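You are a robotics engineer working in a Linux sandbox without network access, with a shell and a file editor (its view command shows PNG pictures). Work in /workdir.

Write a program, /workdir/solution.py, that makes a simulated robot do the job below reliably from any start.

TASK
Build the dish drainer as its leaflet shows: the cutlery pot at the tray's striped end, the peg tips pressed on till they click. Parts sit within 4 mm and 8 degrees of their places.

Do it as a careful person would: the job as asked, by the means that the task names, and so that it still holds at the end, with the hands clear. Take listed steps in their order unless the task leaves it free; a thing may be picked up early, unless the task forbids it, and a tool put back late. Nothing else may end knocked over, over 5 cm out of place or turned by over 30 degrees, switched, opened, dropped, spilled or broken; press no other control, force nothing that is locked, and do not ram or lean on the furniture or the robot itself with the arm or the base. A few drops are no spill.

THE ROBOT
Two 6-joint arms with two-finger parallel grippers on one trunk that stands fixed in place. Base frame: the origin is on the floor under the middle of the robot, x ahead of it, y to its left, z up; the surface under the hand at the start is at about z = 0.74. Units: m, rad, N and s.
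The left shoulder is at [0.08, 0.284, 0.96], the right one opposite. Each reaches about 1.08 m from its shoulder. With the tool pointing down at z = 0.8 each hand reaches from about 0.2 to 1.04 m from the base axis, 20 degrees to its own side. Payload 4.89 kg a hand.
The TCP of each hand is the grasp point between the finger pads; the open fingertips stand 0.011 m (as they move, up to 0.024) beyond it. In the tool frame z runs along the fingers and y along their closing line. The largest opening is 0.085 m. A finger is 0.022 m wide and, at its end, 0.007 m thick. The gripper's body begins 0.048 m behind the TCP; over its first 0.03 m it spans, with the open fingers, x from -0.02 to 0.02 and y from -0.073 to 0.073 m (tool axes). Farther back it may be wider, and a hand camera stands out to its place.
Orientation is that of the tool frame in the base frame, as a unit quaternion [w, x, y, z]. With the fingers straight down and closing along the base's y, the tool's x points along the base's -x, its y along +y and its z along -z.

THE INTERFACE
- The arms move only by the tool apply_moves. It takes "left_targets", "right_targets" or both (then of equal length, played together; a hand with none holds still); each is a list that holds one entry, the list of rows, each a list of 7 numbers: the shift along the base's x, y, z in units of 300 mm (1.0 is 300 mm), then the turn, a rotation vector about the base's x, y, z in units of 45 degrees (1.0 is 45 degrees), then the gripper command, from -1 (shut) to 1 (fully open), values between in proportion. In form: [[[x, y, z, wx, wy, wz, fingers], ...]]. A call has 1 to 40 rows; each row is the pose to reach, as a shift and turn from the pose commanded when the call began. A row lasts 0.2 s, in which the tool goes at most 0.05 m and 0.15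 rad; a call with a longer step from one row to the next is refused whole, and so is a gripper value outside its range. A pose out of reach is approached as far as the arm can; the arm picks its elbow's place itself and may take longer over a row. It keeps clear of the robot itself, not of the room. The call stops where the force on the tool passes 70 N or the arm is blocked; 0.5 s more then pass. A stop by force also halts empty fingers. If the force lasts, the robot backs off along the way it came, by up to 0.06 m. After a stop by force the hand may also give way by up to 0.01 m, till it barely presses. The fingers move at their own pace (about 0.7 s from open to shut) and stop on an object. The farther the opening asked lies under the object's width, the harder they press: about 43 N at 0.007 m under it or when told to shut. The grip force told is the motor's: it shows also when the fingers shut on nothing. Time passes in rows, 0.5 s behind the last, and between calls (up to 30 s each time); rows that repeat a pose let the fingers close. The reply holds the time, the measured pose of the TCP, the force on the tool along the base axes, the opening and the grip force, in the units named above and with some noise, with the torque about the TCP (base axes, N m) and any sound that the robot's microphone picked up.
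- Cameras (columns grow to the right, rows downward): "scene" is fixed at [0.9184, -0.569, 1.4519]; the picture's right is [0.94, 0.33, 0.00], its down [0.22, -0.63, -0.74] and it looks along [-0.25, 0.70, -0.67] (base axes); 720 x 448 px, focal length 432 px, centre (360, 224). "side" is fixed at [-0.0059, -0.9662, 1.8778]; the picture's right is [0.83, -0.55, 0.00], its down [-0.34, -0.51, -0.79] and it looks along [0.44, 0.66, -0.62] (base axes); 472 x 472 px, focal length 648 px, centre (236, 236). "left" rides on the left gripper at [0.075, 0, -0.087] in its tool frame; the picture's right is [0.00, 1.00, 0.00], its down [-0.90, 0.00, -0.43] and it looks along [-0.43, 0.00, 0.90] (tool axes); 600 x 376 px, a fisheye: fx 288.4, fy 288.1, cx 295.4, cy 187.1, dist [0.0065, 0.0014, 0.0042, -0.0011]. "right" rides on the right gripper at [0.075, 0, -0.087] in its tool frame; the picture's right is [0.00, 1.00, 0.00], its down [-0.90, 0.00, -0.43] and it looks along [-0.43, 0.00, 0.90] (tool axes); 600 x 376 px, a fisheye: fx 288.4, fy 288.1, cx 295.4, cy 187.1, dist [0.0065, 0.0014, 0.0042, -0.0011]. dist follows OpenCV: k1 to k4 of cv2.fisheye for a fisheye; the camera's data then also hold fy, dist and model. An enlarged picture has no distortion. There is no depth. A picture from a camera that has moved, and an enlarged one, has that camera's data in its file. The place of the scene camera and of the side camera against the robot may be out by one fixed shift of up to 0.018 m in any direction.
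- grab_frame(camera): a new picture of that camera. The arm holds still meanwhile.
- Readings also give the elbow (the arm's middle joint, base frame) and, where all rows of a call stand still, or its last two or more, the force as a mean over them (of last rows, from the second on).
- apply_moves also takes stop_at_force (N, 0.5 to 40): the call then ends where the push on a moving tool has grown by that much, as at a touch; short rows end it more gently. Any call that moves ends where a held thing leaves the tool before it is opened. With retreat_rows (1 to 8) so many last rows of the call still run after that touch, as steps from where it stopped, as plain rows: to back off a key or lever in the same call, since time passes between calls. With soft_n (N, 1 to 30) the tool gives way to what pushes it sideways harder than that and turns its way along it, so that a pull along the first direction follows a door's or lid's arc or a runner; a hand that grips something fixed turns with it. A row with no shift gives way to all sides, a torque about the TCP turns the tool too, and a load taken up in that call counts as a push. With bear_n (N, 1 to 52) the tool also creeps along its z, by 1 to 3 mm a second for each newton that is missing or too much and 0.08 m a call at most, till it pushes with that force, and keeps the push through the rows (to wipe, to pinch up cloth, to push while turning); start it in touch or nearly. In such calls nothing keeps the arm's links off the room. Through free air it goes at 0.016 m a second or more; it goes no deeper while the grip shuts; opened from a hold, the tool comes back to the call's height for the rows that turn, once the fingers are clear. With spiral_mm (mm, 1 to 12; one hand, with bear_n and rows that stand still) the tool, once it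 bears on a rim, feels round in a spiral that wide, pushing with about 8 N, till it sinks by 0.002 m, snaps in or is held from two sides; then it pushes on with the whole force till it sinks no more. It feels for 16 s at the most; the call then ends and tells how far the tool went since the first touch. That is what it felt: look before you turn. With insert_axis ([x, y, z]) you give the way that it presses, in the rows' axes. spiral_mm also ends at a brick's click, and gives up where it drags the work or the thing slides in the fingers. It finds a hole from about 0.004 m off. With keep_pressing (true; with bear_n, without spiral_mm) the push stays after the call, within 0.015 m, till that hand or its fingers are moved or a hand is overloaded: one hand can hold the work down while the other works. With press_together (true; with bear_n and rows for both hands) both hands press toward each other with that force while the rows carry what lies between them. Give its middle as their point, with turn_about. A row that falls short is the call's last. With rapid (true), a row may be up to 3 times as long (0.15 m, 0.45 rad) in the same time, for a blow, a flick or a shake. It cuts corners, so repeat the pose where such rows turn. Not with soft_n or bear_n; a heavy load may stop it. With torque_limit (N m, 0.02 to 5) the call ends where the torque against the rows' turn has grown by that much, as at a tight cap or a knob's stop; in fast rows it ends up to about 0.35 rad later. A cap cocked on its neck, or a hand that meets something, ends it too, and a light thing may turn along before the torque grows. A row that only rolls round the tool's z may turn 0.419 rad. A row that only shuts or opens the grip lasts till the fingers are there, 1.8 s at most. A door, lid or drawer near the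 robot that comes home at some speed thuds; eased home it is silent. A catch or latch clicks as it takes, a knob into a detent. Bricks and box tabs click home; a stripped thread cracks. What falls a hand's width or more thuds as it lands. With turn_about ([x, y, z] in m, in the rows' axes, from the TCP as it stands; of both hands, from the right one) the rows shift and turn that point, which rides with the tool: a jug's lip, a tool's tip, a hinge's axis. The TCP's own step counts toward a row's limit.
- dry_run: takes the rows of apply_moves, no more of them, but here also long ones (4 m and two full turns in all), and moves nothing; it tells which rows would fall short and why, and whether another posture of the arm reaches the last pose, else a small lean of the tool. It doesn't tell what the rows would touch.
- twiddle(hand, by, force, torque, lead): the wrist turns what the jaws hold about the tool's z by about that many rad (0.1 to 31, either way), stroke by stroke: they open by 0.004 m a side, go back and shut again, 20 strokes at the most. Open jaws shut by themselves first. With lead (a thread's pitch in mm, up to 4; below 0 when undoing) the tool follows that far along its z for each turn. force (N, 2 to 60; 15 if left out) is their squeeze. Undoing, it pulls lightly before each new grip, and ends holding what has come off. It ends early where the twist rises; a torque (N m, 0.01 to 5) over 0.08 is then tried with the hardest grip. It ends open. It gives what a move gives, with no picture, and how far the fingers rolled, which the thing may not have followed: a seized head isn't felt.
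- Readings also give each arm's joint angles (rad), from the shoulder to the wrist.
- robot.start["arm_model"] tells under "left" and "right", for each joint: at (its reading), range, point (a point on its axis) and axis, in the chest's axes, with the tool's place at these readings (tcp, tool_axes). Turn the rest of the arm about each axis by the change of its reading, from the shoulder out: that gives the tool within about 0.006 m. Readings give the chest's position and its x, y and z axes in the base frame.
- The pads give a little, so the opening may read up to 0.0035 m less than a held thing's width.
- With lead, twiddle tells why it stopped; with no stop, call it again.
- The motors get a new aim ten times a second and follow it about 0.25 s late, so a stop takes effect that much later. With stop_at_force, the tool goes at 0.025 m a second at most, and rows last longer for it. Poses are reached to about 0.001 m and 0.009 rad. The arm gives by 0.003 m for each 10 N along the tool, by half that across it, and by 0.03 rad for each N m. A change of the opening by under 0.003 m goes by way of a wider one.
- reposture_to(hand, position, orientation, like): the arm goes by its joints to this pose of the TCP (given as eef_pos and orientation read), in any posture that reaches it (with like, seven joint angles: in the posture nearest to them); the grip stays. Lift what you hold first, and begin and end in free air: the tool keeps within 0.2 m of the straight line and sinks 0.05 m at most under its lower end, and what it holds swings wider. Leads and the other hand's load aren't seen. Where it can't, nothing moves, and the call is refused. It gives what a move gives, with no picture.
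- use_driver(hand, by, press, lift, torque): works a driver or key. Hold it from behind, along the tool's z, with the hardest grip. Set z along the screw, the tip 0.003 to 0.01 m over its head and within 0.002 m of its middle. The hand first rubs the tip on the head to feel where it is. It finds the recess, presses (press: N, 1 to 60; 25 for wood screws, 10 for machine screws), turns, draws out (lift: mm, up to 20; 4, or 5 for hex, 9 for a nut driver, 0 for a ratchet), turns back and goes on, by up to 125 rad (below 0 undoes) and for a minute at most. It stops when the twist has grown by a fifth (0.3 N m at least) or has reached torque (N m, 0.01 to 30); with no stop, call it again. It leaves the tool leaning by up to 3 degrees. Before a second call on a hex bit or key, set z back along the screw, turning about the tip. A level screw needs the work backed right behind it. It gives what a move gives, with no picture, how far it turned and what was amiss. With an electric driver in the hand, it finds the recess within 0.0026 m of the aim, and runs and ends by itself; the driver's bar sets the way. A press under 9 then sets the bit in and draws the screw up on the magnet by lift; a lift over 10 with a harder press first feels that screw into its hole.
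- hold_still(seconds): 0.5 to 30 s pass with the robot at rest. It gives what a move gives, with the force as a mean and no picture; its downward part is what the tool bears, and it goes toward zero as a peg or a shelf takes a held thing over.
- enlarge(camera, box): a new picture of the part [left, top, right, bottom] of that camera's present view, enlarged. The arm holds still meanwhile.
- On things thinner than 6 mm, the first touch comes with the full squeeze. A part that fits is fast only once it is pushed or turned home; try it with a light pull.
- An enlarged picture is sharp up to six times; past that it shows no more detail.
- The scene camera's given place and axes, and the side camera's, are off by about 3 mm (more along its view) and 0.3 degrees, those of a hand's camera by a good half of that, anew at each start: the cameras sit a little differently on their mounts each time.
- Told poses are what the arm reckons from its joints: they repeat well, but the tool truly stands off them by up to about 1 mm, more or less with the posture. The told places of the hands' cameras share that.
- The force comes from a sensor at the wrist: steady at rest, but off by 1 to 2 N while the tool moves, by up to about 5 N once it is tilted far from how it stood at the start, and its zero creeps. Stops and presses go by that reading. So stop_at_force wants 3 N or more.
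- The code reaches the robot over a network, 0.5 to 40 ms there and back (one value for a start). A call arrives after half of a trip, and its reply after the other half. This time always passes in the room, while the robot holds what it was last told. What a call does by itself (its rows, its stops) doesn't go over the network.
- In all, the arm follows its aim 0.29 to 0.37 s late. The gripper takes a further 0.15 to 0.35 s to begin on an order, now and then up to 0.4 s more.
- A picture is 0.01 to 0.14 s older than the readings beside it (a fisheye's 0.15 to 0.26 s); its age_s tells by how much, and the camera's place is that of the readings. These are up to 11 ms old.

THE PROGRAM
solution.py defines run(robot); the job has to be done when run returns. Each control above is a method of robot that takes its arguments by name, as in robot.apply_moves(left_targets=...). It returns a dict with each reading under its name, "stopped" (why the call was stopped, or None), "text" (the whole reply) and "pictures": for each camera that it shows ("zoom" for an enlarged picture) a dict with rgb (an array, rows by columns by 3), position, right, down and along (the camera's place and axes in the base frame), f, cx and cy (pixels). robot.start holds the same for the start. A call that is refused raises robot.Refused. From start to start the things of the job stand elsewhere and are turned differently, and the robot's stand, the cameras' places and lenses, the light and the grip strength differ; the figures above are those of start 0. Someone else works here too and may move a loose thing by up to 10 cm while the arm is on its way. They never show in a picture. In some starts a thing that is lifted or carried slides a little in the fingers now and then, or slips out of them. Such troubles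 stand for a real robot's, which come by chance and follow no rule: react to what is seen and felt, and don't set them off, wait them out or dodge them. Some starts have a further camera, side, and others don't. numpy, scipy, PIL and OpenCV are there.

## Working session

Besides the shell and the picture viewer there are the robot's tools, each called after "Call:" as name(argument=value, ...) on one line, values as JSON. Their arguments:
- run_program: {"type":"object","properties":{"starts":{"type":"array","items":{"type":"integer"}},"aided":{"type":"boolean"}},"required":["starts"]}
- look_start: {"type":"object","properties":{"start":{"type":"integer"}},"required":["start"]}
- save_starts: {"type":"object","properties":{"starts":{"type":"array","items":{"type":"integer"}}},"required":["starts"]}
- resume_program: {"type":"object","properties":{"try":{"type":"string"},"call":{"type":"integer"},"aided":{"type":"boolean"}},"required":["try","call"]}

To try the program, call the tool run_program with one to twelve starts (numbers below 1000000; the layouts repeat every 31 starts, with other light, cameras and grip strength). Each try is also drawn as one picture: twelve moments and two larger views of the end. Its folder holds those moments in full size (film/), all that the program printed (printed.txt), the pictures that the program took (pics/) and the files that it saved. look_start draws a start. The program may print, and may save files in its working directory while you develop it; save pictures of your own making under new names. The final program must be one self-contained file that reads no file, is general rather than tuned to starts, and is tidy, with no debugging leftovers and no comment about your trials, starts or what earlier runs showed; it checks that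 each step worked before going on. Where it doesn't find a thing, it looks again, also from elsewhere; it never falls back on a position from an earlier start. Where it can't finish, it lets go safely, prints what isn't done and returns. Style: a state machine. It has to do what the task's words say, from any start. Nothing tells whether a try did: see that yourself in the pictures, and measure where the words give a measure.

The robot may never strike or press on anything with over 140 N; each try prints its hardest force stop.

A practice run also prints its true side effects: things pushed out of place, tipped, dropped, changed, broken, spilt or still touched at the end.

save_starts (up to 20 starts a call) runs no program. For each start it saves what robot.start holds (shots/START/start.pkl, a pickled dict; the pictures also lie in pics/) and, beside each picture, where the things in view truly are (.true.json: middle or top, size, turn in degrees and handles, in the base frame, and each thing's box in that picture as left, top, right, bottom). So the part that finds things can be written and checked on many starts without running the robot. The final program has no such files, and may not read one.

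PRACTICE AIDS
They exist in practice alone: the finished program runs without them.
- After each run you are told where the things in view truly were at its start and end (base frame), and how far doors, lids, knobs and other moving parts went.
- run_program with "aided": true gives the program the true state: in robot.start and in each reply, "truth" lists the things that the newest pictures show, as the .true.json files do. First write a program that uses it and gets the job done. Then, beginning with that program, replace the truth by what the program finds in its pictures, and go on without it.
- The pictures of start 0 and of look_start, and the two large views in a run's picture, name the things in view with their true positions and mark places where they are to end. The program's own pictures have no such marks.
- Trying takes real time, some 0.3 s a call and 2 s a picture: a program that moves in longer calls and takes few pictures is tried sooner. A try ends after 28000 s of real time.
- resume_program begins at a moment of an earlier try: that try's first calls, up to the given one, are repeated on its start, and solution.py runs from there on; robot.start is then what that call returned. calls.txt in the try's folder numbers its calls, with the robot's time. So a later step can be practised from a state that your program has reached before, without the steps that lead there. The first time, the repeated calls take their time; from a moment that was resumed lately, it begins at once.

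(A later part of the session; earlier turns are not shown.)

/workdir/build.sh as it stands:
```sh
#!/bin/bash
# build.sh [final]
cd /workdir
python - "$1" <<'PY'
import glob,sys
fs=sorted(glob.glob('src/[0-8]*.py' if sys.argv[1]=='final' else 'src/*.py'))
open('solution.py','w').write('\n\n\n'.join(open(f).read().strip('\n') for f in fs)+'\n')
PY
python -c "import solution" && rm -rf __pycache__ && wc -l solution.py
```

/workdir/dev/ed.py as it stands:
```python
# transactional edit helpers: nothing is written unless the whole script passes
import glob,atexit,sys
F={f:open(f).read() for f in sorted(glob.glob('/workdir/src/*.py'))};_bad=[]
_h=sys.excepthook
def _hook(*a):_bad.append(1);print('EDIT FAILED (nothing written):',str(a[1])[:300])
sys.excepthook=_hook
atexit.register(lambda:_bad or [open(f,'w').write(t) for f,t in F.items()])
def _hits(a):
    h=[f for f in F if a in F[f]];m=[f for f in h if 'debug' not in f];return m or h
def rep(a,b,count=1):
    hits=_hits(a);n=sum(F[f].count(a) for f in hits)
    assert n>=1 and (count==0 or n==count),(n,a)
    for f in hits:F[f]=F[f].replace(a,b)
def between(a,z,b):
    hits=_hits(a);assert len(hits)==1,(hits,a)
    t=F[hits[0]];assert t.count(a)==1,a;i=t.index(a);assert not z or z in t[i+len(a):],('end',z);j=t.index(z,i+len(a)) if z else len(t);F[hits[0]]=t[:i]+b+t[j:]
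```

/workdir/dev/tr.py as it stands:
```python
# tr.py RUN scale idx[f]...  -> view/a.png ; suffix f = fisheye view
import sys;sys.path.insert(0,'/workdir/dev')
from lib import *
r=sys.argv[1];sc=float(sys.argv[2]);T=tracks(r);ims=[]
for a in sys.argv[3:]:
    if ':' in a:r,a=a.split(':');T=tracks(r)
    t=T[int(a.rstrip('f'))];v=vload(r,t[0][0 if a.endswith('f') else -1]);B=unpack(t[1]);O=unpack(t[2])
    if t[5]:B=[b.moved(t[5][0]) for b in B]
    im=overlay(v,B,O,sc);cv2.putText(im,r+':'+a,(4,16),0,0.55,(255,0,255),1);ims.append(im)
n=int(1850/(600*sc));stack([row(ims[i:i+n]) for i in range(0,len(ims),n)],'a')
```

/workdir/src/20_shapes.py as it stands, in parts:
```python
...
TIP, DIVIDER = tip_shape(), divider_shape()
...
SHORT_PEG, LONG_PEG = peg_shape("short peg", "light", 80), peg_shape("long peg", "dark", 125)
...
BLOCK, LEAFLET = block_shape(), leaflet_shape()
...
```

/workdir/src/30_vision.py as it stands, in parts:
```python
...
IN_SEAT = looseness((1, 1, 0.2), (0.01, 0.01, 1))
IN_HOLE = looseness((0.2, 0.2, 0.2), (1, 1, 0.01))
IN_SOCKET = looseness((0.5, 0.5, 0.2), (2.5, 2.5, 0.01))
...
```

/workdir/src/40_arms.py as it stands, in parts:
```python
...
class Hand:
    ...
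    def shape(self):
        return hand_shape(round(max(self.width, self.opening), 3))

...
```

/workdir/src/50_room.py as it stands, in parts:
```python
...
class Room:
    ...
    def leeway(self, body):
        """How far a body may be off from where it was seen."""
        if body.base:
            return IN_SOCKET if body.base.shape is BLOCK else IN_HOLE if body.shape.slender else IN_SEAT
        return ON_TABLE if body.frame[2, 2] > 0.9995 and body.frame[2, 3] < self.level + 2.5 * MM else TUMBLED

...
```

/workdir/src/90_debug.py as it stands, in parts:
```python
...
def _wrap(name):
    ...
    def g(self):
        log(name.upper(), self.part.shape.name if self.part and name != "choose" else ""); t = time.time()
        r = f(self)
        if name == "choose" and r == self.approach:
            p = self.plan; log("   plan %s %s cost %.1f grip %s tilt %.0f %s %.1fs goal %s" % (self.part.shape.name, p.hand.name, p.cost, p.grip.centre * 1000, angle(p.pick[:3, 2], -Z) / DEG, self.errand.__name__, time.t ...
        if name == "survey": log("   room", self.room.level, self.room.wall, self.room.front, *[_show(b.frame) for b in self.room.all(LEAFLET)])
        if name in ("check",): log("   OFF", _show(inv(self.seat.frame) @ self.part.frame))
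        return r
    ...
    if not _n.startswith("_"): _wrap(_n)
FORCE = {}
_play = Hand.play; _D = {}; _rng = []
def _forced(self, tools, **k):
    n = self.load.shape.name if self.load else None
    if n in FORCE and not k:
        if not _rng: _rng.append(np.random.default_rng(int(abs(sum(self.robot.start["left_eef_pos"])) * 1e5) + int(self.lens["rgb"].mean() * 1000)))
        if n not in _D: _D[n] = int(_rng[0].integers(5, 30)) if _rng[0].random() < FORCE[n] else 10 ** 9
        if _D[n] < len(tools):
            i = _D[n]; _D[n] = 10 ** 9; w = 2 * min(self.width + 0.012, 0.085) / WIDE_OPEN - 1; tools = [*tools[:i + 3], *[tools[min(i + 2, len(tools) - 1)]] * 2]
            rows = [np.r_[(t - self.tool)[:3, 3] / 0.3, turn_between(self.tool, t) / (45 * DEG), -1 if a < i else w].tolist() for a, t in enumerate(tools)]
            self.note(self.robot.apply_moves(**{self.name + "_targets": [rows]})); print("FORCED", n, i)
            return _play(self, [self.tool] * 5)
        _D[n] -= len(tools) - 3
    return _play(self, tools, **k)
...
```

```bash
cd /workdir; export OMP_NUM_THREADS=1; (python dev/sim.py "range(0,16)" > /tmp/s1.txt 2>&1 &  python dev/sim.py "range(16,31)" > /tmp/s2.txt 2>&1; wait); cut -c1-150 /tmp/s1.txt /tmp/s2.txt | tail -34; ./build.sh; rm -rf dev/bak/src_014; cp -r src dev/bak/src_014
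```

```text
0 16 tray[-22.  -3.] bear:l30°c6 RELAY rail:l0°c0 RELAY rail:l0°c0 divi:r10°c2 6s
1 16 bear:l30°c6 5s
2 16 tray[-8. -1.] tray[-10.   0.] bear:l30°c7 8s
3 16 tray[-20.  -8.] bear:l20°c5 divi:r10°c5 3s
4 16 tray[-10.  -1.] bear:l30°c7 4s
5 16 tray[-18.   3.] bear:l30°c6 divi:r10°c5 4s
6 16 bear:l0°c2 bear:l30°c7 4s
7 16 tray[-20.  -6.] bear:l30°c5 RELAY rail:l38°c8 divi:r10°c5 6s
8 16 tray[-10.  -1.] bear:l20°c5 pot:r10°c7 5s
9 16 tray[-20.  -3.] RELAY bear:l18°c7 RELAY rail:l0°c0 RELAY rail:l27°c10 long:r10°c2 divi:r10°c5 7s
10 16 tray[-26.  -2.] bear:l30°c7 bear:l10°c3 divi:r10°c5 6s
11 16 tray[-20.  -4.] bear:l38°c8 4s
12 16 tray[-16.  -8.] bear:l20°c5 4s
13 16 tray[-2. -3.] bear:l10°c2 bear:l10°c3 5s
14 16 tray[-14.  -5.] bear:l20°c5 divi:r10°c5 3s
15 16 tray[-2.  0.] bear:l20°c5 tray[-18.   0.] 11s
16 16 tray[-14.  -3.] 4s
17 16 tray[-16.   2.] bear:l10°c3 bear:l30°c7 divi:r10°c5 shor:r10°c2 shor:r10°c2 7s
18 16 tray[-18.   0.] bear:l10°c2 RELAY rail:l0°c0 divi:r10°c2 4s
19 16 tray[-22.  -7.] bear:l20°c5 RELAY rail:l15°c5 4s
20 16 tray[-6. -2.] bear:l30°c7 bear:l10°c2 3s
21 16 tray[-6. -1.] tray[-12.   0.] pot:r10°c2 7s
22 16 tray[-20.  -1.] bear:l20°c5 4s
23 16 tray[-8. -3.] bear:l10°c2 bear:l30°c7 6s
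24 16 tray[-6. -7.] bear:l30°c7 5s
25 16 tray[-20. -11.] bear:l45°c8 long:r10°c2 long:r10°c2 pot:r10°c2 divi:r20°c6 4s
26 16 tray[-24.   0.] bear:l38°c8 pot:r10°c2 6s
27 16 tray[-16.  -1.] bear:l20°c5 rail:r20°c7 RELAY rail:l0°c0 pot:r20°c4 divi:r10°c5 4s
28 16 tray[-4. -5.] bear:l30°c6 rail:r0°c3 4s
29 16 tray[-4. -2.] bear:l10°c2 5s
30 16 tray[-6. -5.] bear:l20°c5 tray[-12.   0.] 6s
2025 solution.py
```

Call:
run_program(starts=[29,30,31,32,33,34,35,36,37,38,39,40])

```text
start 29: the program ran to its end; ended at 731 s after 413 calls; force stops 0; side effects: none; picture: runs/014_start29/film.png
truly, at the start (base frame, m): enamel drainer tray middle [0.636, 0.074, 0.747], turned -91.0 degrees; notched bearer middle [0.719, 0.398, 0.754], turned -84.0 degrees; drilled rail middle [0.655, 0.261, 0.753], turned -1.0 degrees; notched bearer middle [0.487, 0.45, 0.754], turned 101.0 degrees; drilled rail middle [0.719, 0.316, 0.753], turned 3.0 degrees; short peg middle [0.552, -0.158, 0.784], turned -90.0 degrees; short peg middle [0.552, -0.206, 0.784], turned -90.0 degrees; short peg middle [0.602, -0.158, 0.784], turned -90.0 degrees; short peg middle [0.602, -0.206, 0.784], turned -90.0 degrees; short peg middle [0.652, -0.158, 0.784], turned -90.0 degrees; short peg middle [0.652, -0.206, 0.784], turned -90.0 degrees; long peg middle [0.702, -0.158, 0.806], turned -90.0 degrees; long peg middle [0.702, -0.206, 0.806], turned -90.0 degrees; cutlery pot middle [0.697, -0.318, 0.782], turned -174.0 degrees; pot divider middle [0.757, -0.182, 0.793], turned -90.0 degrees; peg tip middle [0.572, -0.298, 0.749], turned 159.0 degrees
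truly, at the end (base frame, m): enamel drainer tray middle [0.596, 0.054, 0.747], turned -91.0 degrees; notched bearer middle [0.595, -0.05, 0.758], turned -91.0 degrees; drilled rail middle [0.546, 0.055, 0.769], turned -91.0 degrees; notched bearer middle [0.598, 0.16, 0.758], turned 89.0 degrees; drilled rail middle [0.647, 0.054, 0.769], turned -91.0 degrees; short peg middle [0.547, 0.085, 0.806], turned -60.0 degrees; short peg middle [0.648, 0.084, 0.806], turned -60.0 degrees; short peg middle [0.548, 0.13, 0.806], turned -60.0 degrees; short peg middle [0.648, 0.129, 0.806], turned -75.0 degrees; short peg middle [0.549, 0.175, 0.806], turned -60.0 degrees; short peg middle [0.649, 0.173, 0.806], turned -76.0 degrees; long peg middle [0.546, 0.01, 0.828], turned -75.0 degrees; long peg middle [0.646, 0.009, 0.828], turned -60.0 degrees; cutlery pot middle [0.595, -0.021, 0.824], turned -90.0 degrees; pot divider middle [0.596, -0.038, 0.837], turned -90.0 degrees; peg tip middle [0.646, 0.009, 0.889], turned -171.0 degrees
grasp: the fingers did not get the bearer.
approach: the bearer is not where it should be.
seated 16 calls 413 1245s {'grab': 78, 'appl': 619, 'enla': 88}

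start 30: the program ran to its end; ended at 768 s after 421 calls; force stops 0; side effects: none; picture: runs/014_start30/film.png
truly, at the start (base frame, m): enamel drainer tray middle [0.787, 0.091, 0.747], turned -92.0 degrees; notched bearer middle [0.723, 0.398, 0.754], turned -94.0 degrees; drilled rail middle [0.583, 0.172, 0.753], turned -87.0 degrees; notched bearer middle [0.652, 0.491, 0.754], turned -121.0 degrees; drilled rail middle [0.775, 0.315, 0.753], turned 3.0 degrees; short peg middle [0.652, -0.158, 0.784], turned -90.0 degrees; short peg middle [0.652, -0.206, 0.784], turned -90.0 degrees; short peg middle [0.702, -0.158, 0.784], turned -90.0 degrees; short peg middle [0.702, -0.206, 0.784], turned -90.0 degrees; short peg middle [0.752, -0.158, 0.784], turned -90.0 degrees; short peg middle [0.752, -0.206, 0.784], turned -90.0 degrees; long peg middle [0.802, -0.158, 0.806], turned -90.0 degrees; long peg middle [0.802, -0.206, 0.806], turned -90.0 degrees; cutlery pot middle [0.832, -0.305, 0.782], turned 41.0 degrees; pot divider middle [0.857, -0.182, 0.793], turned -90.0 degrees; peg tip middle [0.633, -0.248, 0.749], turned -145.0 degrees
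truly, at the end (base frame, m): enamel drainer tray middle [0.613, 0.042, 0.747], turned -90.0 degrees; notched bearer middle [0.615, 0.147, 0.758], turned -90.0 degrees; drilled rail middle [0.565, 0.042, 0.769], turned -90.0 degrees; notched bearer middle [0.615, -0.063, 0.758], turned 90.0 degrees; drilled rail middle [0.665, 0.043, 0.769], turned -90.0 degrees; short peg middle [0.566, 0.072, 0.806], turned -60.0 degrees; short peg middle [0.665, 0.073, 0.806], turned -60.0 degrees; short peg middle [0.565, 0.117, 0.806], turned -75.0 degrees; short peg middle [0.666, 0.118, 0.806], turned -60.0 degrees; short peg middle [0.566, 0.162, 0.806], turned -60.0 degrees; short peg middle [0.666, 0.163, 0.806], turned -60.0 degrees; long peg middle [0.565, -0.003, 0.828], turned -76.0 degrees; long peg middle [0.665, -0.002, 0.828], turned -60.0 degrees; cutlery pot middle [0.615, -0.033, 0.824], turned -90.0 degrees; pot divider middle [0.615, -0.05, 0.837], turned -90.0 degrees; peg tip middle [0.565, -0.003, 0.889], turned -174.0 degrees
grasp: the fingers did not get the tip.
approach: the tip is not where it should be.
seated 16 calls 421 1226s {'grab': 81, 'appl': 610, 'enla': 89}

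start 31: the program ran to its end; ended at 863 s after 472 calls; force stops 0; side effects: none; picture: runs/014_start31/film.png
truly, at the start (base frame, m): enamel drainer tray middle [0.792, 0.153, 0.747], turned 160.0 degrees; notched bearer middle [0.704, 0.518, 0.754], turned -90.0 degrees; drilled rail middle [0.764, 0.352, 0.753], turned 10.0 degrees; notched bearer middle [0.778, 0.622, 0.754], turned -106.0 degrees; drilled rail middle [0.782, 0.437, 0.753], turned 1.0 degrees; short peg middle [0.702, -0.058, 0.784], turned -90.0 degrees; short peg middle [0.702, -0.106, 0.784], turned -90.0 degrees; short peg middle [0.752, -0.058, 0.784], turned -90.0 degrees; short peg middle [0.752, -0.106, 0.784], turned -90.0 degrees; short peg middle [0.802, -0.058, 0.784], turned -90.0 degrees; short peg middle [0.802, -0.106, 0.784], turned -90.0 degrees; long peg middle [0.852, -0.058, 0.806], turned -90.0 degrees; long peg middle [0.852, -0.106, 0.806], turned -90.0 degrees; cutlery pot middle [0.831, -0.222, 0.782], turned -88.0 degrees; pot divider middle [0.907, -0.082, 0.793], turned -90.0 degrees; peg tip middle [0.657, -0.155, 0.749], turned -156.0 degrees
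truly, at the end (base frame, m): enamel drainer tray middle [0.572, 0.132, 0.747], turned 160.0 degrees; notched bearer middle [0.671, 0.097, 0.758], turned -20.0 degrees; drilled rail middle [0.59, 0.18, 0.769], turned 160.0 degrees; notched bearer middle [0.474, 0.168, 0.758], turned 160.0 degrees; drilled rail middle [0.556, 0.085, 0.769], turned 160.0 degrees; short peg middle [0.618, 0.17, 0.806], turned -75.0 degrees; short peg middle [0.584, 0.076, 0.806], turned -75.0 degrees; short peg middle [0.661, 0.155, 0.806], turned -75.0 degrees; short peg middle [0.626, 0.06, 0.806], turned -75.0 degrees; short peg middle [0.703, 0.139, 0.806], turned -75.0 degrees; short peg middle [0.669, 0.045, 0.806], turned -75.0 degrees; long peg middle [0.547, 0.195, 0.828], turned -60.0 degrees; long peg middle [0.514, 0.101, 0.828], turned -60.0 degrees; cutlery pot middle [0.502, 0.157, 0.824], turned 161.0 degrees; pot divider middle [0.486, 0.162, 0.837], turned 161.0 degrees; peg tip middle [0.547, 0.195, 0.889], turned -126.0 degrees
approach: the rail is not where it should be.
check: the divider is not where it should be.
seated 16 calls 472 1549s {'grab': 90, 'appl': 737, 'enla': 102}

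start 32: the program ran to its end; ended at 653 s after 371 calls; force stops 0; side effects: none; picture: runs/014_start32/film.png
truly, at the start (base frame, m): enamel drainer tray middle [0.551, 0.164, 0.747], turned 6.0 degrees; notched bearer middle [0.591, 0.47, 0.754], turned 73.0 degrees; drilled rail middle [0.623, 0.309, 0.753], turned -1.0 degrees; notched bearer middle [0.65, 0.572, 0.754], turned 67.0 degrees; drilled rail middle [0.727, 0.378, 0.753], turned -10.0 degrees; short peg middle [0.502, -0.108, 0.784], turned -90.0 degrees; short peg middle [0.502, -0.156, 0.784], turned -90.0 degrees; short peg middle [0.552, -0.108, 0.784], turned -90.0 degrees; short peg middle [0.552, -0.156, 0.784], turned -90.0 degrees; short peg middle [0.602, -0.108, 0.784], turned -90.0 degrees; short peg middle [0.602, -0.156, 0.784], turned -90.0 degrees; long peg middle [0.652, -0.108, 0.806], turned -90.0 degrees; long peg middle [0.652, -0.156, 0.806], turned -90.0 degrees; cutlery pot middle [0.816, -0.211, 0.782], turned -91.0 degrees; pot divider middle [0.707, -0.132, 0.793], turned -90.0 degrees; peg tip middle [0.638, -0.236, 0.749], turned 94.0 degrees
truly, at the end (base frame, m): enamel drainer tray middle [0.551, 0.164, 0.747], turned 6.0 degrees; notched bearer middle [0.446, 0.152, 0.758], turned 6.0 degrees; drilled rail middle [0.556, 0.113, 0.769], turned 6.0 degrees; notched bearer middle [0.655, 0.174, 0.758], turned 6.0 degrees; drilled rail middle [0.545, 0.213, 0.769], turned 6.0 degrees; short peg middle [0.526, 0.11, 0.806], turned -60.0 degrees; short peg middle [0.516, 0.209, 0.806], turned -60.0 degrees; short peg middle [0.481, 0.105, 0.806], turned -60.0 degrees; short peg middle [0.471, 0.204, 0.806], turned -61.0 degrees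; short peg middle [0.437, 0.101, 0.806], turned -60.0 degrees; short peg middle [0.426, 0.2, 0.806], turned -60.0 degrees; long peg middle [0.601, 0.118, 0.828], turned -75.0 degrees; long peg middle [0.59, 0.217, 0.828], turned -60.0 degrees; cutlery pot middle [0.627, 0.171, 0.824], turned 7.0 degrees; pot divider middle [0.643, 0.172, 0.837], turned -173.0 degrees; peg tip middle [0.59, 0.217, 0.889], turned 139.0 degrees

seated 16 calls 371 1035s {'grab': 70, 'appl': 555, 'enla': 82}

start 33: the program ran to its end; ended at 697 s after 392 calls; force stops 0; side effects: none; picture: runs/014_start33/film.png
truly, at the start (base frame, m): enamel drainer tray middle [0.791, 0.058, 0.747], turned -92.0 degrees; notched bearer middle [0.536, 0.103, 0.754], turned 152.0 degrees; drilled rail middle [0.753, 0.271, 0.753], turned 9.0 degrees; notched bearer middle [0.67, 0.492, 0.754], turned -118.0 degrees; drilled rail middle [0.714, 0.382, 0.753], turned -5.0 degrees; short peg middle [0.652, -0.158, 0.784], turned -90.0 degrees; short peg middle [0.652, -0.206, 0.784], turned -90.0 degrees; short peg middle [0.702, -0.158, 0.784], turned -90.0 degrees; short peg middle [0.702, -0.206, 0.784], turned -90.0 degrees; short peg middle [0.752, -0.158, 0.784], turned -90.0 degrees; short peg middle [0.752, -0.206, 0.784], turned -90.0 degrees; long peg middle [0.802, -0.158, 0.806], turned -90.0 degrees; long peg middle [0.802, -0.206, 0.806], turned -90.0 degrees; cutlery pot middle [0.777, -0.321, 0.782], turned -19.0 degrees; pot divider middle [0.857, -0.182, 0.793], turned -90.0 degrees; peg tip middle [0.586, -0.165, 0.749], turned -43.0 degrees
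truly, at the end (base frame, m): enamel drainer tray middle [0.593, 0.049, 0.747], turned -91.0 degrees; notched bearer middle [0.595, 0.154, 0.758], turned 89.0 degrees; drilled rail middle [0.544, 0.05, 0.769], turned -91.0 degrees; notched bearer middle [0.593, -0.056, 0.758], turned 89.0 degrees; drilled rail middle [0.644, 0.048, 0.769], turned -91.0 degrees; short peg middle [0.544, 0.08, 0.806], turned -60.0 degrees; short peg middle [0.644, 0.078, 0.806], turned -60.0 degrees; short peg middle [0.544, 0.125, 0.806], turned -60.0 degrees; short peg middle [0.645, 0.124, 0.806], turned -60.0 degrees; short peg middle [0.545, 0.17, 0.806], turned -60.0 degrees; short peg middle [0.645, 0.168, 0.806], turned -60.0 degrees; long peg middle [0.543, 0.004, 0.828], turned -75.0 degrees; long peg middle [0.643, 0.003, 0.828], turned -59.0 degrees; cutlery pot middle [0.592, -0.027, 0.824], turned -91.0 degrees; pot divider middle [0.592, -0.043, 0.837], turned -91.0 degrees; peg tip middle [0.543, 0.004, 0.889], turned -28.0 degrees

seated 16 calls 392 1035s {'grab': 74, 'appl': 588, 'enla': 85}

start 34: the program ran to its end; ended at 664 s after 382 calls; force stops 0; side effects: none; picture: runs/014_start34/film.png
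truly, at the start (base frame, m): enamel drainer tray middle [0.876, 0.085, 0.747], turned 18.0 degrees; notched bearer middle [0.83, 0.391, 0.754], turned -94.0 degrees; drilled rail middle [0.848, 0.259, 0.753], turned 1.0 degrees; notched bearer middle [0.762, 0.467, 0.754], turned 74.0 degrees; drilled rail middle [0.856, 0.331, 0.753], turned -2.0 degrees; short peg middle [0.752, -0.158, 0.784], turned -90.0 degrees; short peg middle [0.752, -0.206, 0.784], turned -90.0 degrees; short peg middle [0.802, -0.158, 0.784], turned -90.0 degrees; short peg middle [0.802, -0.206, 0.784], turned -90.0 degrees; short peg middle [0.852, -0.158, 0.784], turned -90.0 degrees; short peg middle [0.852, -0.206, 0.784], turned -90.0 degrees; long peg middle [0.902, -0.158, 0.806], turned -90.0 degrees; long peg middle [0.902, -0.206, 0.806], turned -90.0 degrees; cutlery pot middle [0.879, -0.324, 0.782], turned -83.0 degrees; pot divider middle [0.957, -0.182, 0.793], turned -90.0 degrees; peg tip middle [0.655, -0.173, 0.749], turned 26.0 degrees
truly, at the end (base frame, m): enamel drainer tray middle [0.675, 0.005, 0.747], turned 18.0 degrees; notched bearer middle [0.775, 0.037, 0.758], turned -162.0 degrees; drilled rail middle [0.69, -0.042, 0.769], turned 18.0 degrees; notched bearer middle [0.575, -0.027, 0.758], turned 18.0 degrees; drilled rail middle [0.66, 0.052, 0.769], turned 18.0 degrees; short peg middle [0.661, -0.051, 0.806], turned -90.0 degrees; short peg middle [0.631, 0.044, 0.806], turned -60.0 degrees; short peg middle [0.618, -0.065, 0.806], turned -90.0 degrees; short peg middle [0.588, 0.03, 0.806], turned -58.0 degrees; short peg middle [0.576, -0.079, 0.806], turned -90.0 degrees; short peg middle [0.545, 0.016, 0.806], turned -60.0 degrees; long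 peg middle [0.733, -0.028, 0.828], turned -90.0 degrees; long peg middle [0.702, 0.066, 0.828], turned -85.0 degrees; cutlery pot middle [0.747, 0.028, 0.824], turned 18.0 degrees; pot divider middle [0.763, 0.033, 0.837], turned 18.0 degrees; peg tip middle [0.733, -0.028, 0.889], turned 27.0 degrees

seated 16 calls 382 1042s {'grab': 76, 'appl': 556, 'enla': 83}

start 35: the program ran to its end; ended at 691 s after 384 calls; force stops 0; side effects: none; picture: runs/014_start35/film.png
truly, at the start (base frame, m): enamel drainer tray middle [0.652, 0.106, 0.747], turned -105.0 degrees; notched bearer middle [0.743, 0.448, 0.754], turned -64.0 degrees; drilled rail middle [0.722, 0.305, 0.753], turned 0.0 degrees; notched bearer middle [0.692, 0.57, 0.754], turned -107.0 degrees; drilled rail middle [0.568, 0.352, 0.753], turned 179.0 degrees; short peg middle [0.602, -0.108, 0.784], turned -90.0 degrees; short peg middle [0.602, -0.156, 0.784], turned -90.0 degrees; short peg middle [0.652, -0.108, 0.784], turned -90.0 degrees; short peg middle [0.652, -0.156, 0.784], turned -90.0 degrees; short peg middle [0.702, -0.108, 0.784], turned -90.0 degrees; short peg middle [0.702, -0.156, 0.784], turned -90.0 degrees; long peg middle [0.752, -0.108, 0.806], turned -90.0 degrees; long peg middle [0.752, -0.156, 0.806], turned -90.0 degrees; cutlery pot middle [0.803, -0.252, 0.782], turned -161.0 degrees; pot divider middle [0.807, -0.132, 0.793], turned -90.0 degrees; peg tip middle [0.52, -0.118, 0.749], turned 1.0 degrees
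truly, at the end (base frame, m): enamel drainer tray middle [0.534, 0.107, 0.747], turned -104.0 degrees; notched bearer middle [0.56, 0.209, 0.758], turned -104.0 degrees; drilled rail middle [0.583, 0.095, 0.769], turned -104.0 degrees; notched bearer middle [0.509, 0.005, 0.758], turned 76.0 degrees; drilled rail middle [0.487, 0.119, 0.769], turned -104.0 degrees; short peg middle [0.494, 0.149, 0.806], turned -60.0 degrees; short peg middle [0.59, 0.124, 0.806], turned -75.0 degrees; short peg middle [0.505, 0.192, 0.806], turned -60.0 degrees; short peg middle [0.601, 0.168, 0.806], turned -60.0 degrees; short peg middle [0.516, 0.235, 0.806], turned -60.0 degrees; short peg middle [0.612, 0.211, 0.806], turned -60.0 degrees; long peg middle [0.476, 0.075, 0.828], turned -60.0 degrees; long peg middle [0.572, 0.051, 0.828], turned -75.0 degrees; cutlery pot middle [0.517, 0.034, 0.824], turned -104.0 degrees; pot divider middle [0.513, 0.017, 0.837], turned -104.0 degrees; peg tip middle [0.476, 0.075, 0.889], turned 29.0 degrees

seated 16 calls 384 1058s {'grab': 79, 'appl': 574, 'enla': 86}

start 36: the program ran to its end; ended at 860 s after 447 calls; force stops 0; side effects: none; picture: runs/014_start36/film.png
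truly, at the start (base frame, m): enamel drainer tray middle [0.863, -0.01, 0.747], turned -10.0 degrees; notched bearer middle [0.61, 0.34, 0.754], turned 78.0 degrees; drilled rail middle [0.859, 0.256, 0.753], turned -5.0 degrees; notched bearer middle [0.945, 0.494, 0.754], turned -102.0 degrees; drilled rail middle [0.635, 0.173, 0.753], turned -6.0 degrees; short peg middle [0.752, -0.158, 0.784], turned -90.0 degrees; short peg middle [0.752, -0.206, 0.784], turned -90.0 degrees; short peg middle [0.802, -0.158, 0.784], turned -90.0 degrees; short peg middle [0.802, -0.206, 0.784], turned -90.0 degrees; short peg middle [0.852, -0.158, 0.784], turned -90.0 degrees; short peg middle [0.852, -0.206, 0.784], turned -90.0 degrees; long peg middle [0.902, -0.158, 0.806], turned -90.0 degrees; long peg middle [0.902, -0.206, 0.806], turned -90.0 degrees; cutlery pot middle [0.936, -0.344, 0.782], turned -95.0 degrees; pot divider middle [0.957, -0.182, 0.793], turned -90.0 degrees; peg tip middle [0.704, -0.254, 0.749], turned 61.0 degrees
truly, at the end (base frame, m): enamel drainer tray middle [0.686, 0.022, 0.747], turned -10.0 degrees; notched bearer middle [0.582, 0.041, 0.758], turned -10.0 degrees; drilled rail middle [0.695, 0.072, 0.769], turned -10.0 degrees; notched bearer middle [0.789, 0.005, 0.758], turned 170.0 degrees; drilled rail middle [0.678, -0.026, 0.769], turned -10.0 degrees; short peg middle [0.648, -0.022, 0.806], turned -75.0 degrees; short peg middle [0.666, 0.077, 0.806], turned -60.0 degrees; short peg middle [0.604, -0.014, 0.806], turned -75.0 degrees; short peg middle [0.621, 0.085, 0.806], turned -37.0 degrees; short peg middle [0.56, -0.006, 0.806], turned -75.0 degrees; short peg middle [0.577, 0.092, 0.806], turned -60.0 degrees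; long peg middle [0.722, -0.034, 0.828], turned -90.0 degrees; long peg middle [0.739, 0.064, 0.828], turned -60.0 degrees; cutlery pot middle [0.761, 0.01, 0.824], turned -9.0 degrees; pot divider middle [0.778, 0.007, 0.837], turned -10.0 degrees; peg tip middle [0.739, 0.064, 0.889], turned 91.0 degrees

seated 16 calls 447 1524s {'grab': 76, 'appl': 692, 'enla': 88}

start 37: the program ran to its end; ended at 659 s after 369 calls; force stops 0; side effects: none; picture: runs/014_start37/film.png
truly, at the start (base frame, m): enamel drainer tray middle [0.641, 0.037, 0.747], turned -17.0 degrees; notched bearer middle [0.652, 0.506, 0.754], turned -63.0 degrees; drilled rail middle [0.623, 0.245, 0.753], turned -3.0 degrees; notched bearer middle [0.74, 0.378, 0.754], turned 89.0 degrees; drilled rail middle [0.646, 0.328, 0.753], turned 4.0 degrees; short peg middle [0.552, -0.158, 0.784], turned -90.0 degrees; short peg middle [0.552, -0.206, 0.784], turned -90.0 degrees; short peg middle [0.602, -0.158, 0.784], turned -90.0 degrees; short peg middle [0.602, -0.206, 0.784], turned -90.0 degrees; short peg middle [0.652, -0.158, 0.784], turned -90.0 degrees; short peg middle [0.652, -0.206, 0.784], turned -90.0 degrees; long peg middle [0.702, -0.158, 0.806], turned -90.0 degrees; long peg middle [0.702, -0.206, 0.806], turned -90.0 degrees; cutlery pot middle [0.733, -0.322, 0.782], turned 123.0 degrees; pot divider middle [0.757, -0.182, 0.793], turned -90.0 degrees; peg tip middle [0.564, -0.296, 0.749], turned 13.0 degrees
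truly, at the end (base frame, m): enamel drainer tray middle [0.641, 0.037, 0.747], turned -17.0 degrees; notched bearer middle [0.742, 0.006, 0.758], turned 163.0 degrees; drilled rail middle [0.627, -0.012, 0.769], turned -17.0 degrees; notched bearer middle [0.541, 0.067, 0.758], turned -17.0 degrees; drilled rail middle [0.657, 0.084, 0.769], turned -17.0 degrees; short peg middle [0.599, -0.003, 0.806], turned -75.0 degrees; short peg middle [0.627, 0.093, 0.806], turned -75.0 degrees; short peg middle [0.555, 0.01, 0.806], turned -75.0 degrees; short peg middle [0.585, 0.106, 0.806], turned -75.0 degrees; short peg middle [0.513, 0.023, 0.806], turned -75.0 degrees; short peg middle [0.542, 0.119, 0.806], turned -75.0 degrees; long peg middle [0.671, -0.025, 0.828], turned -90.0 degrees; long peg middle [0.7, 0.071, 0.828], turned -60.0 degrees; cutlery pot middle [0.714, 0.015, 0.824], turned -17.0 degrees; pot divider middle [0.731, 0.01, 0.837], turned 163.0 degrees; peg tip middle [0.671, -0.025, 0.889], turned 29.0 degrees

seated 16 calls 369 1015s {'grab': 69, 'appl': 549, 'enla': 78}

start 38: the program ran to its end; ended at 700 s after 395 calls; force stops 0; side effects: none; picture: runs/014_start38/film.png
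truly, at the start (base frame, m): enamel drainer tray middle [0.818, 0.086, 0.747], turned -103.0 degrees; notched bearer middle [0.826, 0.356, 0.754], turned 89.0 degrees; drilled rail middle [1.005, 0.127, 0.753], turned 97.0 degrees; notched bearer middle [0.698, 0.454, 0.754], turned 108.0 degrees; drilled rail middle [0.776, 0.291, 0.753], turned -3.0 degrees; short peg middle [0.752, -0.158, 0.784], turned -90.0 degrees; short peg middle [0.752, -0.206, 0.784], turned -90.0 degrees; short peg middle [0.802, -0.158, 0.784], turned -90.0 degrees; short peg middle [0.802, -0.206, 0.784], turned -90.0 degrees; short peg middle [0.852, -0.158, 0.784], turned -90.0 degrees; short peg middle [0.852, -0.206, 0.784], turned -90.0 degrees; long peg middle [0.902, -0.158, 0.806], turned -90.0 degrees; long peg middle [0.902, -0.206, 0.806], turned -90.0 degrees; cutlery pot middle [0.931, -0.315, 0.782], turned -70.0 degrees; pot divider middle [0.957, -0.182, 0.793], turned -90.0 degrees; peg tip middle [0.674, -0.188, 0.749], turned -144.0 degrees
truly, at the end (base frame, m): enamel drainer tray middle [0.62, 0.026, 0.747], turned -102.0 degrees; notched bearer middle [0.597, -0.076, 0.758], turned 78.0 degrees; drilled rail middle [0.669, 0.015, 0.769], turned -102.0 degrees; notched bearer middle [0.642, 0.129, 0.758], turned 78.0 degrees; drilled rail middle [0.571, 0.036, 0.769], turned -103.0 degrees; short peg middle [0.577, 0.065, 0.806], turned -75.0 degrees; short peg middle [0.675, 0.045, 0.806], turned -59.0 degrees; short peg middle [0.587, 0.109, 0.806], turned -75.0 degrees; short peg middle [0.685, 0.088, 0.806], turned -60.0 degrees; short peg middle [0.597, 0.153, 0.806], turned -75.0 degrees; short peg middle [0.695, 0.132, 0.806], turned -60.0 degrees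; long peg middle [0.561, -0.008, 0.828], turned -75.0 degrees; long peg middle [0.659, -0.029, 0.828], turned -75.0 degrees; cutlery pot middle [0.604, -0.048, 0.824], turned -102.0 degrees; pot divider middle [0.601, -0.065, 0.837], turned -102.0 degrees; peg tip middle [0.561, -0.008, 0.889], turned -129.0 degrees

seated 16 calls 395 1074s {'grab': 80, 'appl': 618, 'enla': 85}

start 39: the program ran to its end; ended at 715 s after 401 calls; force stops 0; side effects: none; picture: runs/014_start39/film.png
truly, at the start (base frame, m): enamel drainer tray middle [0.726, 0.088, 0.747], turned 21.0 degrees; notched bearer middle [0.554, 0.453, 0.754], turned 147.0 degrees; drilled rail middle [0.711, 0.318, 0.753], turned 180.0 degrees; notched bearer middle [0.896, 0.533, 0.754], turned -88.0 degrees; drilled rail middle [0.801, 0.374, 0.753], turned 1.0 degrees; short peg middle [0.652, -0.108, 0.784], turned -90.0 degrees; short peg middle [0.652, -0.156, 0.784], turned -90.0 degrees; short peg middle [0.702, -0.108, 0.784], turned -90.0 degrees; short peg middle [0.702, -0.156, 0.784], turned -90.0 degrees; short peg middle [0.752, -0.108, 0.784], turned -90.0 degrees; short peg middle [0.752, -0.156, 0.784], turned -90.0 degrees; long peg middle [0.802, -0.108, 0.806], turned -90.0 degrees; long peg middle [0.802, -0.156, 0.806], turned -90.0 degrees; cutlery pot middle [0.984, -0.214, 0.782], turned 51.0 degrees; pot divider middle [0.857, -0.132, 0.793], turned -90.0 degrees; peg tip middle [0.592, -0.09, 0.749], turned -140.0 degrees
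truly, at the end (base frame, m): enamel drainer tray middle [0.626, 0.078, 0.747], turned 21.0 degrees; notched bearer middle [0.529, 0.04, 0.758], turned 21.0 degrees; drilled rail middle [0.644, 0.031, 0.769], turned 21.0 degrees; notched bearer middle [0.725, 0.115, 0.758], turned -159.0 degrees; drilled rail middle [0.609, 0.124, 0.769], turned 21.0 degrees; short peg middle [0.616, 0.02, 0.806], turned -75.0 degrees; short peg middle [0.581, 0.113, 0.806], turned -76.0 degrees; short peg middle [0.574, 0.004, 0.806], turned -75.0 degrees; short peg middle [0.539, 0.097, 0.806], turned -75.0 degrees; short peg middle [0.532, -0.012, 0.806], turned -75.0 degrees; short peg middle [0.497, 0.081, 0.806], turned -72.0 degrees; long peg middle [0.686, 0.047, 0.828], turned -77.0 degrees; long peg middle [0.651, 0.14, 0.828], turned -75.0 degrees; cutlery pot middle [0.698, 0.104, 0.824], turned 21.0 degrees; pot divider middle [0.714, 0.11, 0.837], turned -159.0 degrees; peg tip middle [0.686, 0.047, 0.889], turned -127.0 degrees
check: the rail is not where it should be.
seated 16 calls 401 1346s {'grab': 74, 'appl': 580, 'enla': 83}

start 40: the program ran to its end; ended at 863 s after 474 calls; force stops 0; side effects: none; picture: runs/014_start40/film.png
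truly, at the start (base frame, m): enamel drainer tray middle [0.811, 0.09, 0.747], turned 172.0 degrees; notched bearer middle [0.808, 0.397, 0.754], turned 88.0 degrees; drilled rail middle [0.842, 0.341, 0.753], turned -4.0 degrees; notched bearer middle [1.028, 0.484, 0.754], turned 75.0 degrees; drilled rail middle [0.783, 0.571, 0.753], turned 169.0 degrees; short peg middle [0.752, -0.108, 0.784], turned -90.0 degrees; short peg middle [0.752, -0.156, 0.784], turned -90.0 degrees; short peg middle [0.802, -0.108, 0.784], turned -90.0 degrees; short peg middle [0.802, -0.156, 0.784], turned -90.0 degrees; short peg middle [0.852, -0.108, 0.784], turned -90.0 degrees; short peg middle [0.852, -0.156, 0.784], turned -90.0 degrees; long peg middle [0.902, -0.108, 0.806], turned -90.0 degrees; long peg middle [0.902, -0.156, 0.806], turned -90.0 degrees; cutlery pot middle [0.891, -0.259, 0.782], turned 150.0 degrees; pot divider middle [0.957, -0.132, 0.793], turned -90.0 degrees; peg tip middle [0.664, -0.165, 0.749], turned 66.0 degrees
truly, at the end (base frame, m): enamel drainer tray middle [0.612, 0.059, 0.747], turned 172.0 degrees; notched bearer middle [0.717, 0.045, 0.758], turned -8.0 degrees; drilled rail middle [0.62, 0.108, 0.769], turned 172.0 degrees; notched bearer middle [0.509, 0.073, 0.758], turned -8.0 degrees; drilled rail middle [0.606, 0.01, 0.769], turned 172.0 degrees; short peg middle [0.65, 0.104, 0.806], turned -76.0 degrees; short peg middle [0.636, 0.005, 0.806], turned -75.0 degrees; short peg middle [0.694, 0.098, 0.806], turned -75.0 degrees; short peg middle [0.68, 0.0, 0.806], turned -75.0 degrees; short peg middle [0.739, 0.092, 0.806], turned -75.0 degrees; short peg middle [0.725, -0.006, 0.806], turned -87.0 degrees; long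 peg middle [0.576, 0.114, 0.828], turned -76.0 degrees; long peg middle [0.562, 0.016, 0.828], turned -75.0 degrees; cutlery pot middle [0.539, 0.069, 0.824], turned 172.0 degrees; pot divider middle [0.523, 0.071, 0.837], turned -9.0 degrees; peg tip middle [0.576, 0.114, 0.889], turned 83.0 degrees
grasp: the fingers did not get the rail.
approach: the rail is not where it should be.
seated 16 calls 474 1557s {'grab': 83, 'appl': 701, 'enla': 99}
```

```bash
cd /workdir; for s in 29 30 40 31 39; do echo "== $s"; grep -m1 -B7 -A1 "PRINT Setback in \(grasp\|check\)" runs/014_start$s/log.txt | cut -c1-160; done; for s in $(seq 29 40); do echo -n "$s:$(grep -c 'heard: snap' runs/014_start$s/log.txt) "; done
```

```text
== 29
     c41 t106 l n22  [455.8 444.2 824. ] F [-0.1 -1.3 -0.4] w34.8 g0
     c42 t107 l n2  [455.8 444.2 824. ] F [-0.1 -1.2 -0.6] w34.8 g0
   track#2 v18 bearer(1) share 0.98 n322 d[ 0.1 -0.3  0.1] t[-0.   0.  -0.2] -> [486.4 450.  740.6] r[-169.   -0.   -0.]
GRASP bearer
     c45 t109 l n4  [459.  444.8 804.2] F [-0.3 -0.5  0.3] w34.8 g0
     c46 t111 l n8 stop_a=8 [464.2 445.6 774.1] F [-0.3 -0.6 -0.6] w34.8 g0
     c47 t113 l n4  [464.2 445.5 774.1] F [-0.2 -0.5  0.3] w0.0 g31
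PRINT Setback in grasp: the fingers did not get the bearer.
RECOVER bearer
== 30
     c221 t411 r n22  [ 694.1 -373.   815.6] F [-0.1  0.1  0.3] w32.8 g0
     c222 t412 r n1  [ 695.1 -373.3  814.7] F [-0.1  0.3  0.1] w32.8 g0
   track#55 v78 tip(1) share 0.98 n200 d[-0.3  0.3 -0.1] t[-0. -0. -0.] -> [ 693.9 -372.5  739.8] r[-0. -0. -0.]
GRASP tip
     c225 t414 r n4  [ 693.4 -372.   795.8] F [0.4 0.1 0.1] w32.8 g0
     c226 t416 r n8 stop_a=8 [ 693.9 -372.2  764.6] F [0.1 0.1 0.3] w32.8 g0
     c227 t418 r n4  [ 693.8 -372.2  764.6] F [0.4 0.2 0. ] w0.0 g25
PRINT Setback in grasp: the fingers did not get the tip.
RECOVER tip
== 40
APPROACH rail
     c121 t276 l n22  [842.3 340.7 820.3] F [-0.6 -0.2  0.1] w39.6 g0
   track#19 v45 rail(1) share 0.99 n301 d[-0.1  0.1  0. ] t[-0. -0.  0.] -> [841.9 341.1 740.5] r[-4.5  0.   0. ]
GRASP rail
     c124 t278 l n4  [841.6 341.7 800.6] F [-0.5 -0.2  0.4] w39.6 g0
     c125 t280 l n8 stop_a=8 [842.2 340.7 770.6] F [-0.3  0.3  0.1] w39.2 g0
     c126 t282 l n4  [842.2 340.7 770.6] F [-0.6  0.4  0.2] w0.0 g16
PRINT Setback in grasp: the fingers did not get the rail.
RECOVER rail
== 31
     c297 t576 r n17 stop_a=10 [482.5 163.4 891.8] F [-0.2 -0.2  2.8] w4.0 g21
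     c298 t578 r n4 bear_n=9 [482.6 163.6 891.6] F [-0.5 -0.5  8.7] w4.0 g21
     c299 t580 r n4  [482.5 163.6 891.8] F [-0.1 -0.1  0.1] w16.9 g0
     c300 t582 r n6  [474.6 165.5 937.2] F [-0.3 -0.2 -0.7] w16.9 g0
CHECK divider
   track#74 v104 tray(6) share 0.88 n458 d[ 0.4  0.5 -0.5] t[-0.  -0.   0.2] -> [572.  132.7 740.5] r[160.3   0.   -0. ]
   track#75 v104 divider(1) None
PRINT Setback in check: the divider is not where it should be.
RECOVER divider
== 39
     c79 t170 l n4 bear_n=9 [722.2 115.  780.4] F [-1.   1.2  8.4] w72.7 g28
     c80 t172 l n4  [722.1 115.  780.5] F [-0.4 -0.1 -0.3] w85.3 g0
     c81 t174 l n6  [705.8 109.  823.2] F [ 0.3 -0.6 -0.4] w85.3 g0
CHECK bearer
   track#10 v30 tray(2) share 0.97 n134 d[ 0.2 -0.3 -0. ] t[-0.   0.   0.2] -> [626.4  77.8 740.6] r[21.5  0.   0. ]
   track#11 v30 bearer(1) share 0.92 n328 d[ 0.5 -0.5  0. ] t[ 0.  0. -0.] -> [724.6 115.7 744.6] r[111.4  -0.    0. ]
   gone v29 rail True 0.42 146/279
PRINT Setback in check: the rail is not where it should be.
RECOVER bearer
29:2 30:2 31:2 32:2 33:2 34:2 35:2 36:2 37:2 38:2 39:2 40:2 
```

View /workdir/runs/014_start31/film.png

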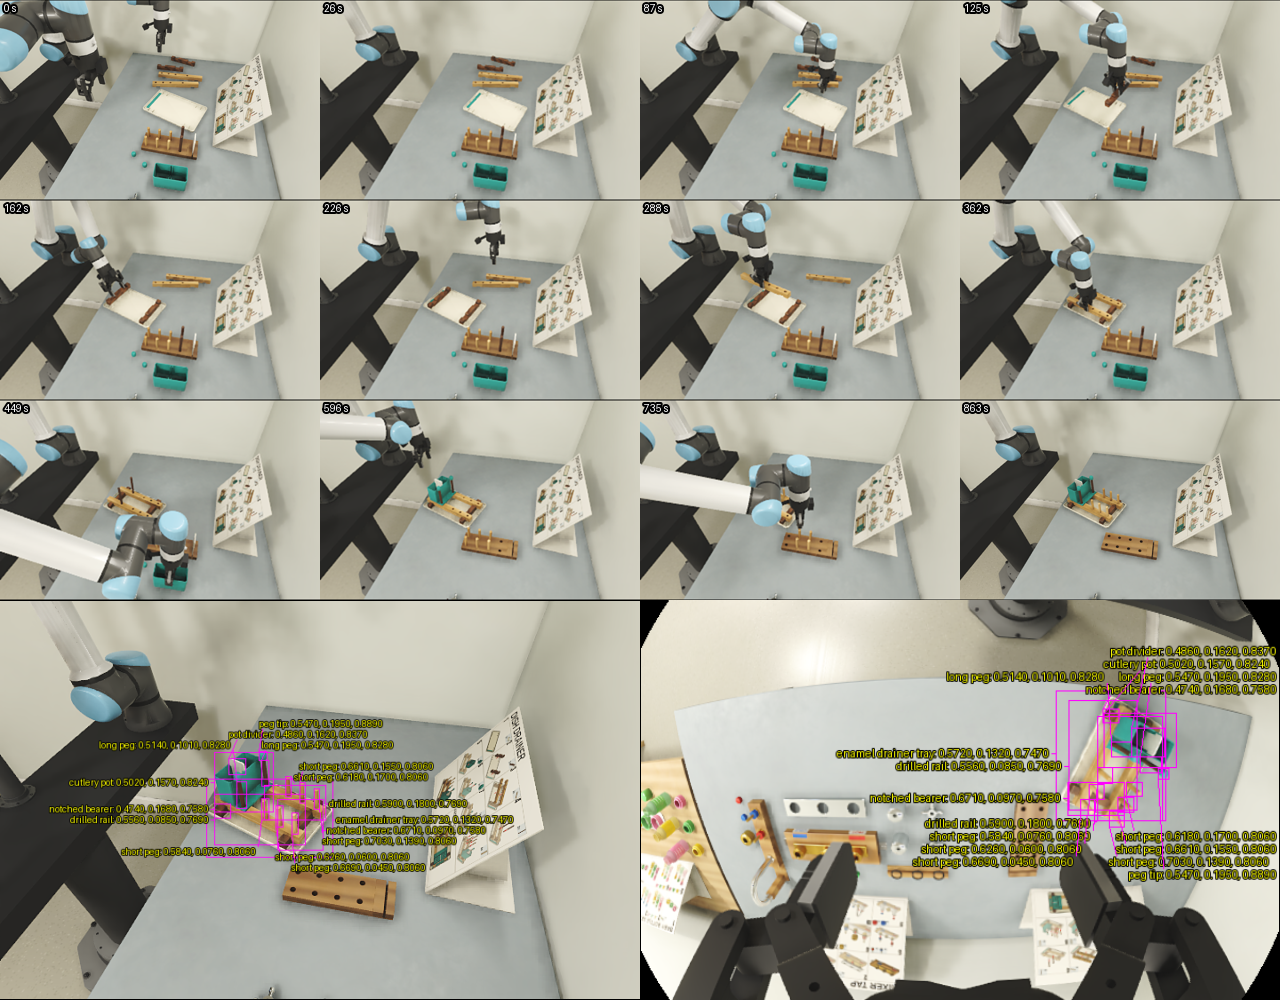

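```bash
cd /workdir; grep -A22 "Setback in check" runs/014_start31/log.txt | grep -v "^     c" | cut -c1-150; grep -A22 "Setback in check" runs/014_start39/log.txt | grep -E "confirm#" | cut -c1-150; grep "find#[34]" runs/014_start39/log.txt; cd dev; python tr.py 014_start31 0.9 75 75f 014_start39:11f
```

```text
PRINT Setback in check: the divider is not where it should be.
RECOVER divider
RESUME divider
SEARCH divider
   track#76 v107 tray(3) share 0.94 n1201 d[ 0.1 -1.   0.6] t[-0.  -0.  -0.2] -> [572.1 131.7 741.2] r[160.1   0.   -0. ]
   track#77 v107 peg block(1) share 0.97 n119 d[ 1.6 -1.5  0.1] t[ 0.   0.  -0.3] -> [803.6 -83.1 740.3] r[-0.2 -0.   0. ]
   gone v107 divider False 0.72 139/354
   gone v107 divider False 0.72 139/353
   gone v107 divider False 0.00 0/0
   find#10 v107 divider 8 [581.8  34.3 776. ] r[-138.5   74.3   62.7] 2.8s
CONFIRM divider
   confirm#78 v110 divider starts 4 share 0.47 n328 [579.9  33.5 771.6] r[ 74.9 -82.3 -95. ]
CONFIRM divider
   confirm#14 v36 rail starts 12 share 0.94 n797 [786.8 276.9 740.8] r[177.8  -0.    0. ]
   find#3 v12 rail 7 [801.4 373.3 741.8] r[ 1.1 -0.  -0. ] 11.7s
   find#4 v12 rail 4 [711.  318.3 741.9] r[179.7   0.   -0. ] 10.9s
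```

View /workdir/view/a.png

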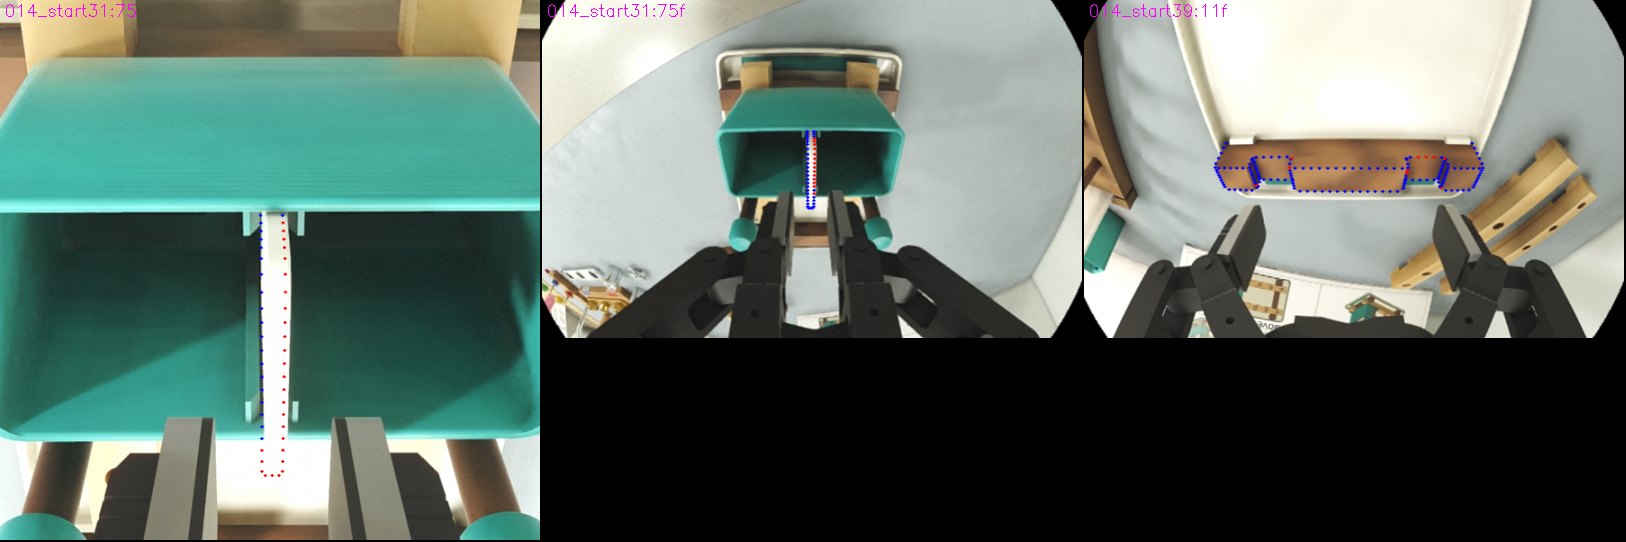

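```bash
cd /workdir/dev; cat > e1.py <<'E'
from ed import *
rep('FORCE = {}','FORCE = {"divider": [1, 1], "tip": [1, 0.6, 0.6]}')
rep('''if _rng[0].random() < FORCE[n] else 10 ** 9''','''if _rng[0].random() < (FORCE[n] or [0]).pop(0) else 10 ** 9''')
rep('''i = _D[n]; _D[n] = 10 ** 9; w''','''i = _D.pop(n); w''')
rep('''            return IN_SOCKET if body.base.shape is BLOCK else IN_HOLE if body.shape.slender else IN_SEAT
''','''            loosely = body.base.shape is BLOCK or body.shape is DIVIDER
            return IN_SOCKET if loosely else IN_HOLE if body.shape.slender else IN_SEAT
''')
rep('''        r = f(self)
''','''        r = f(self)
        if FORCE and (self.searches > 4 or (name == "choose" and self.seat.shape is SHORT_PEG)) and name not in ("withdraw", "report"): return self.withdraw
''')
E
python e1.py; cd ..; ./build.sh; rm -rf dev/bak/src_015; cp -r src dev/bak/src_015; du -sh runs; df -h /workdir | tail -1
```

```text
2027 solution.py
11G	runs
/dev/vda        252G   12G   70G  15% /
```

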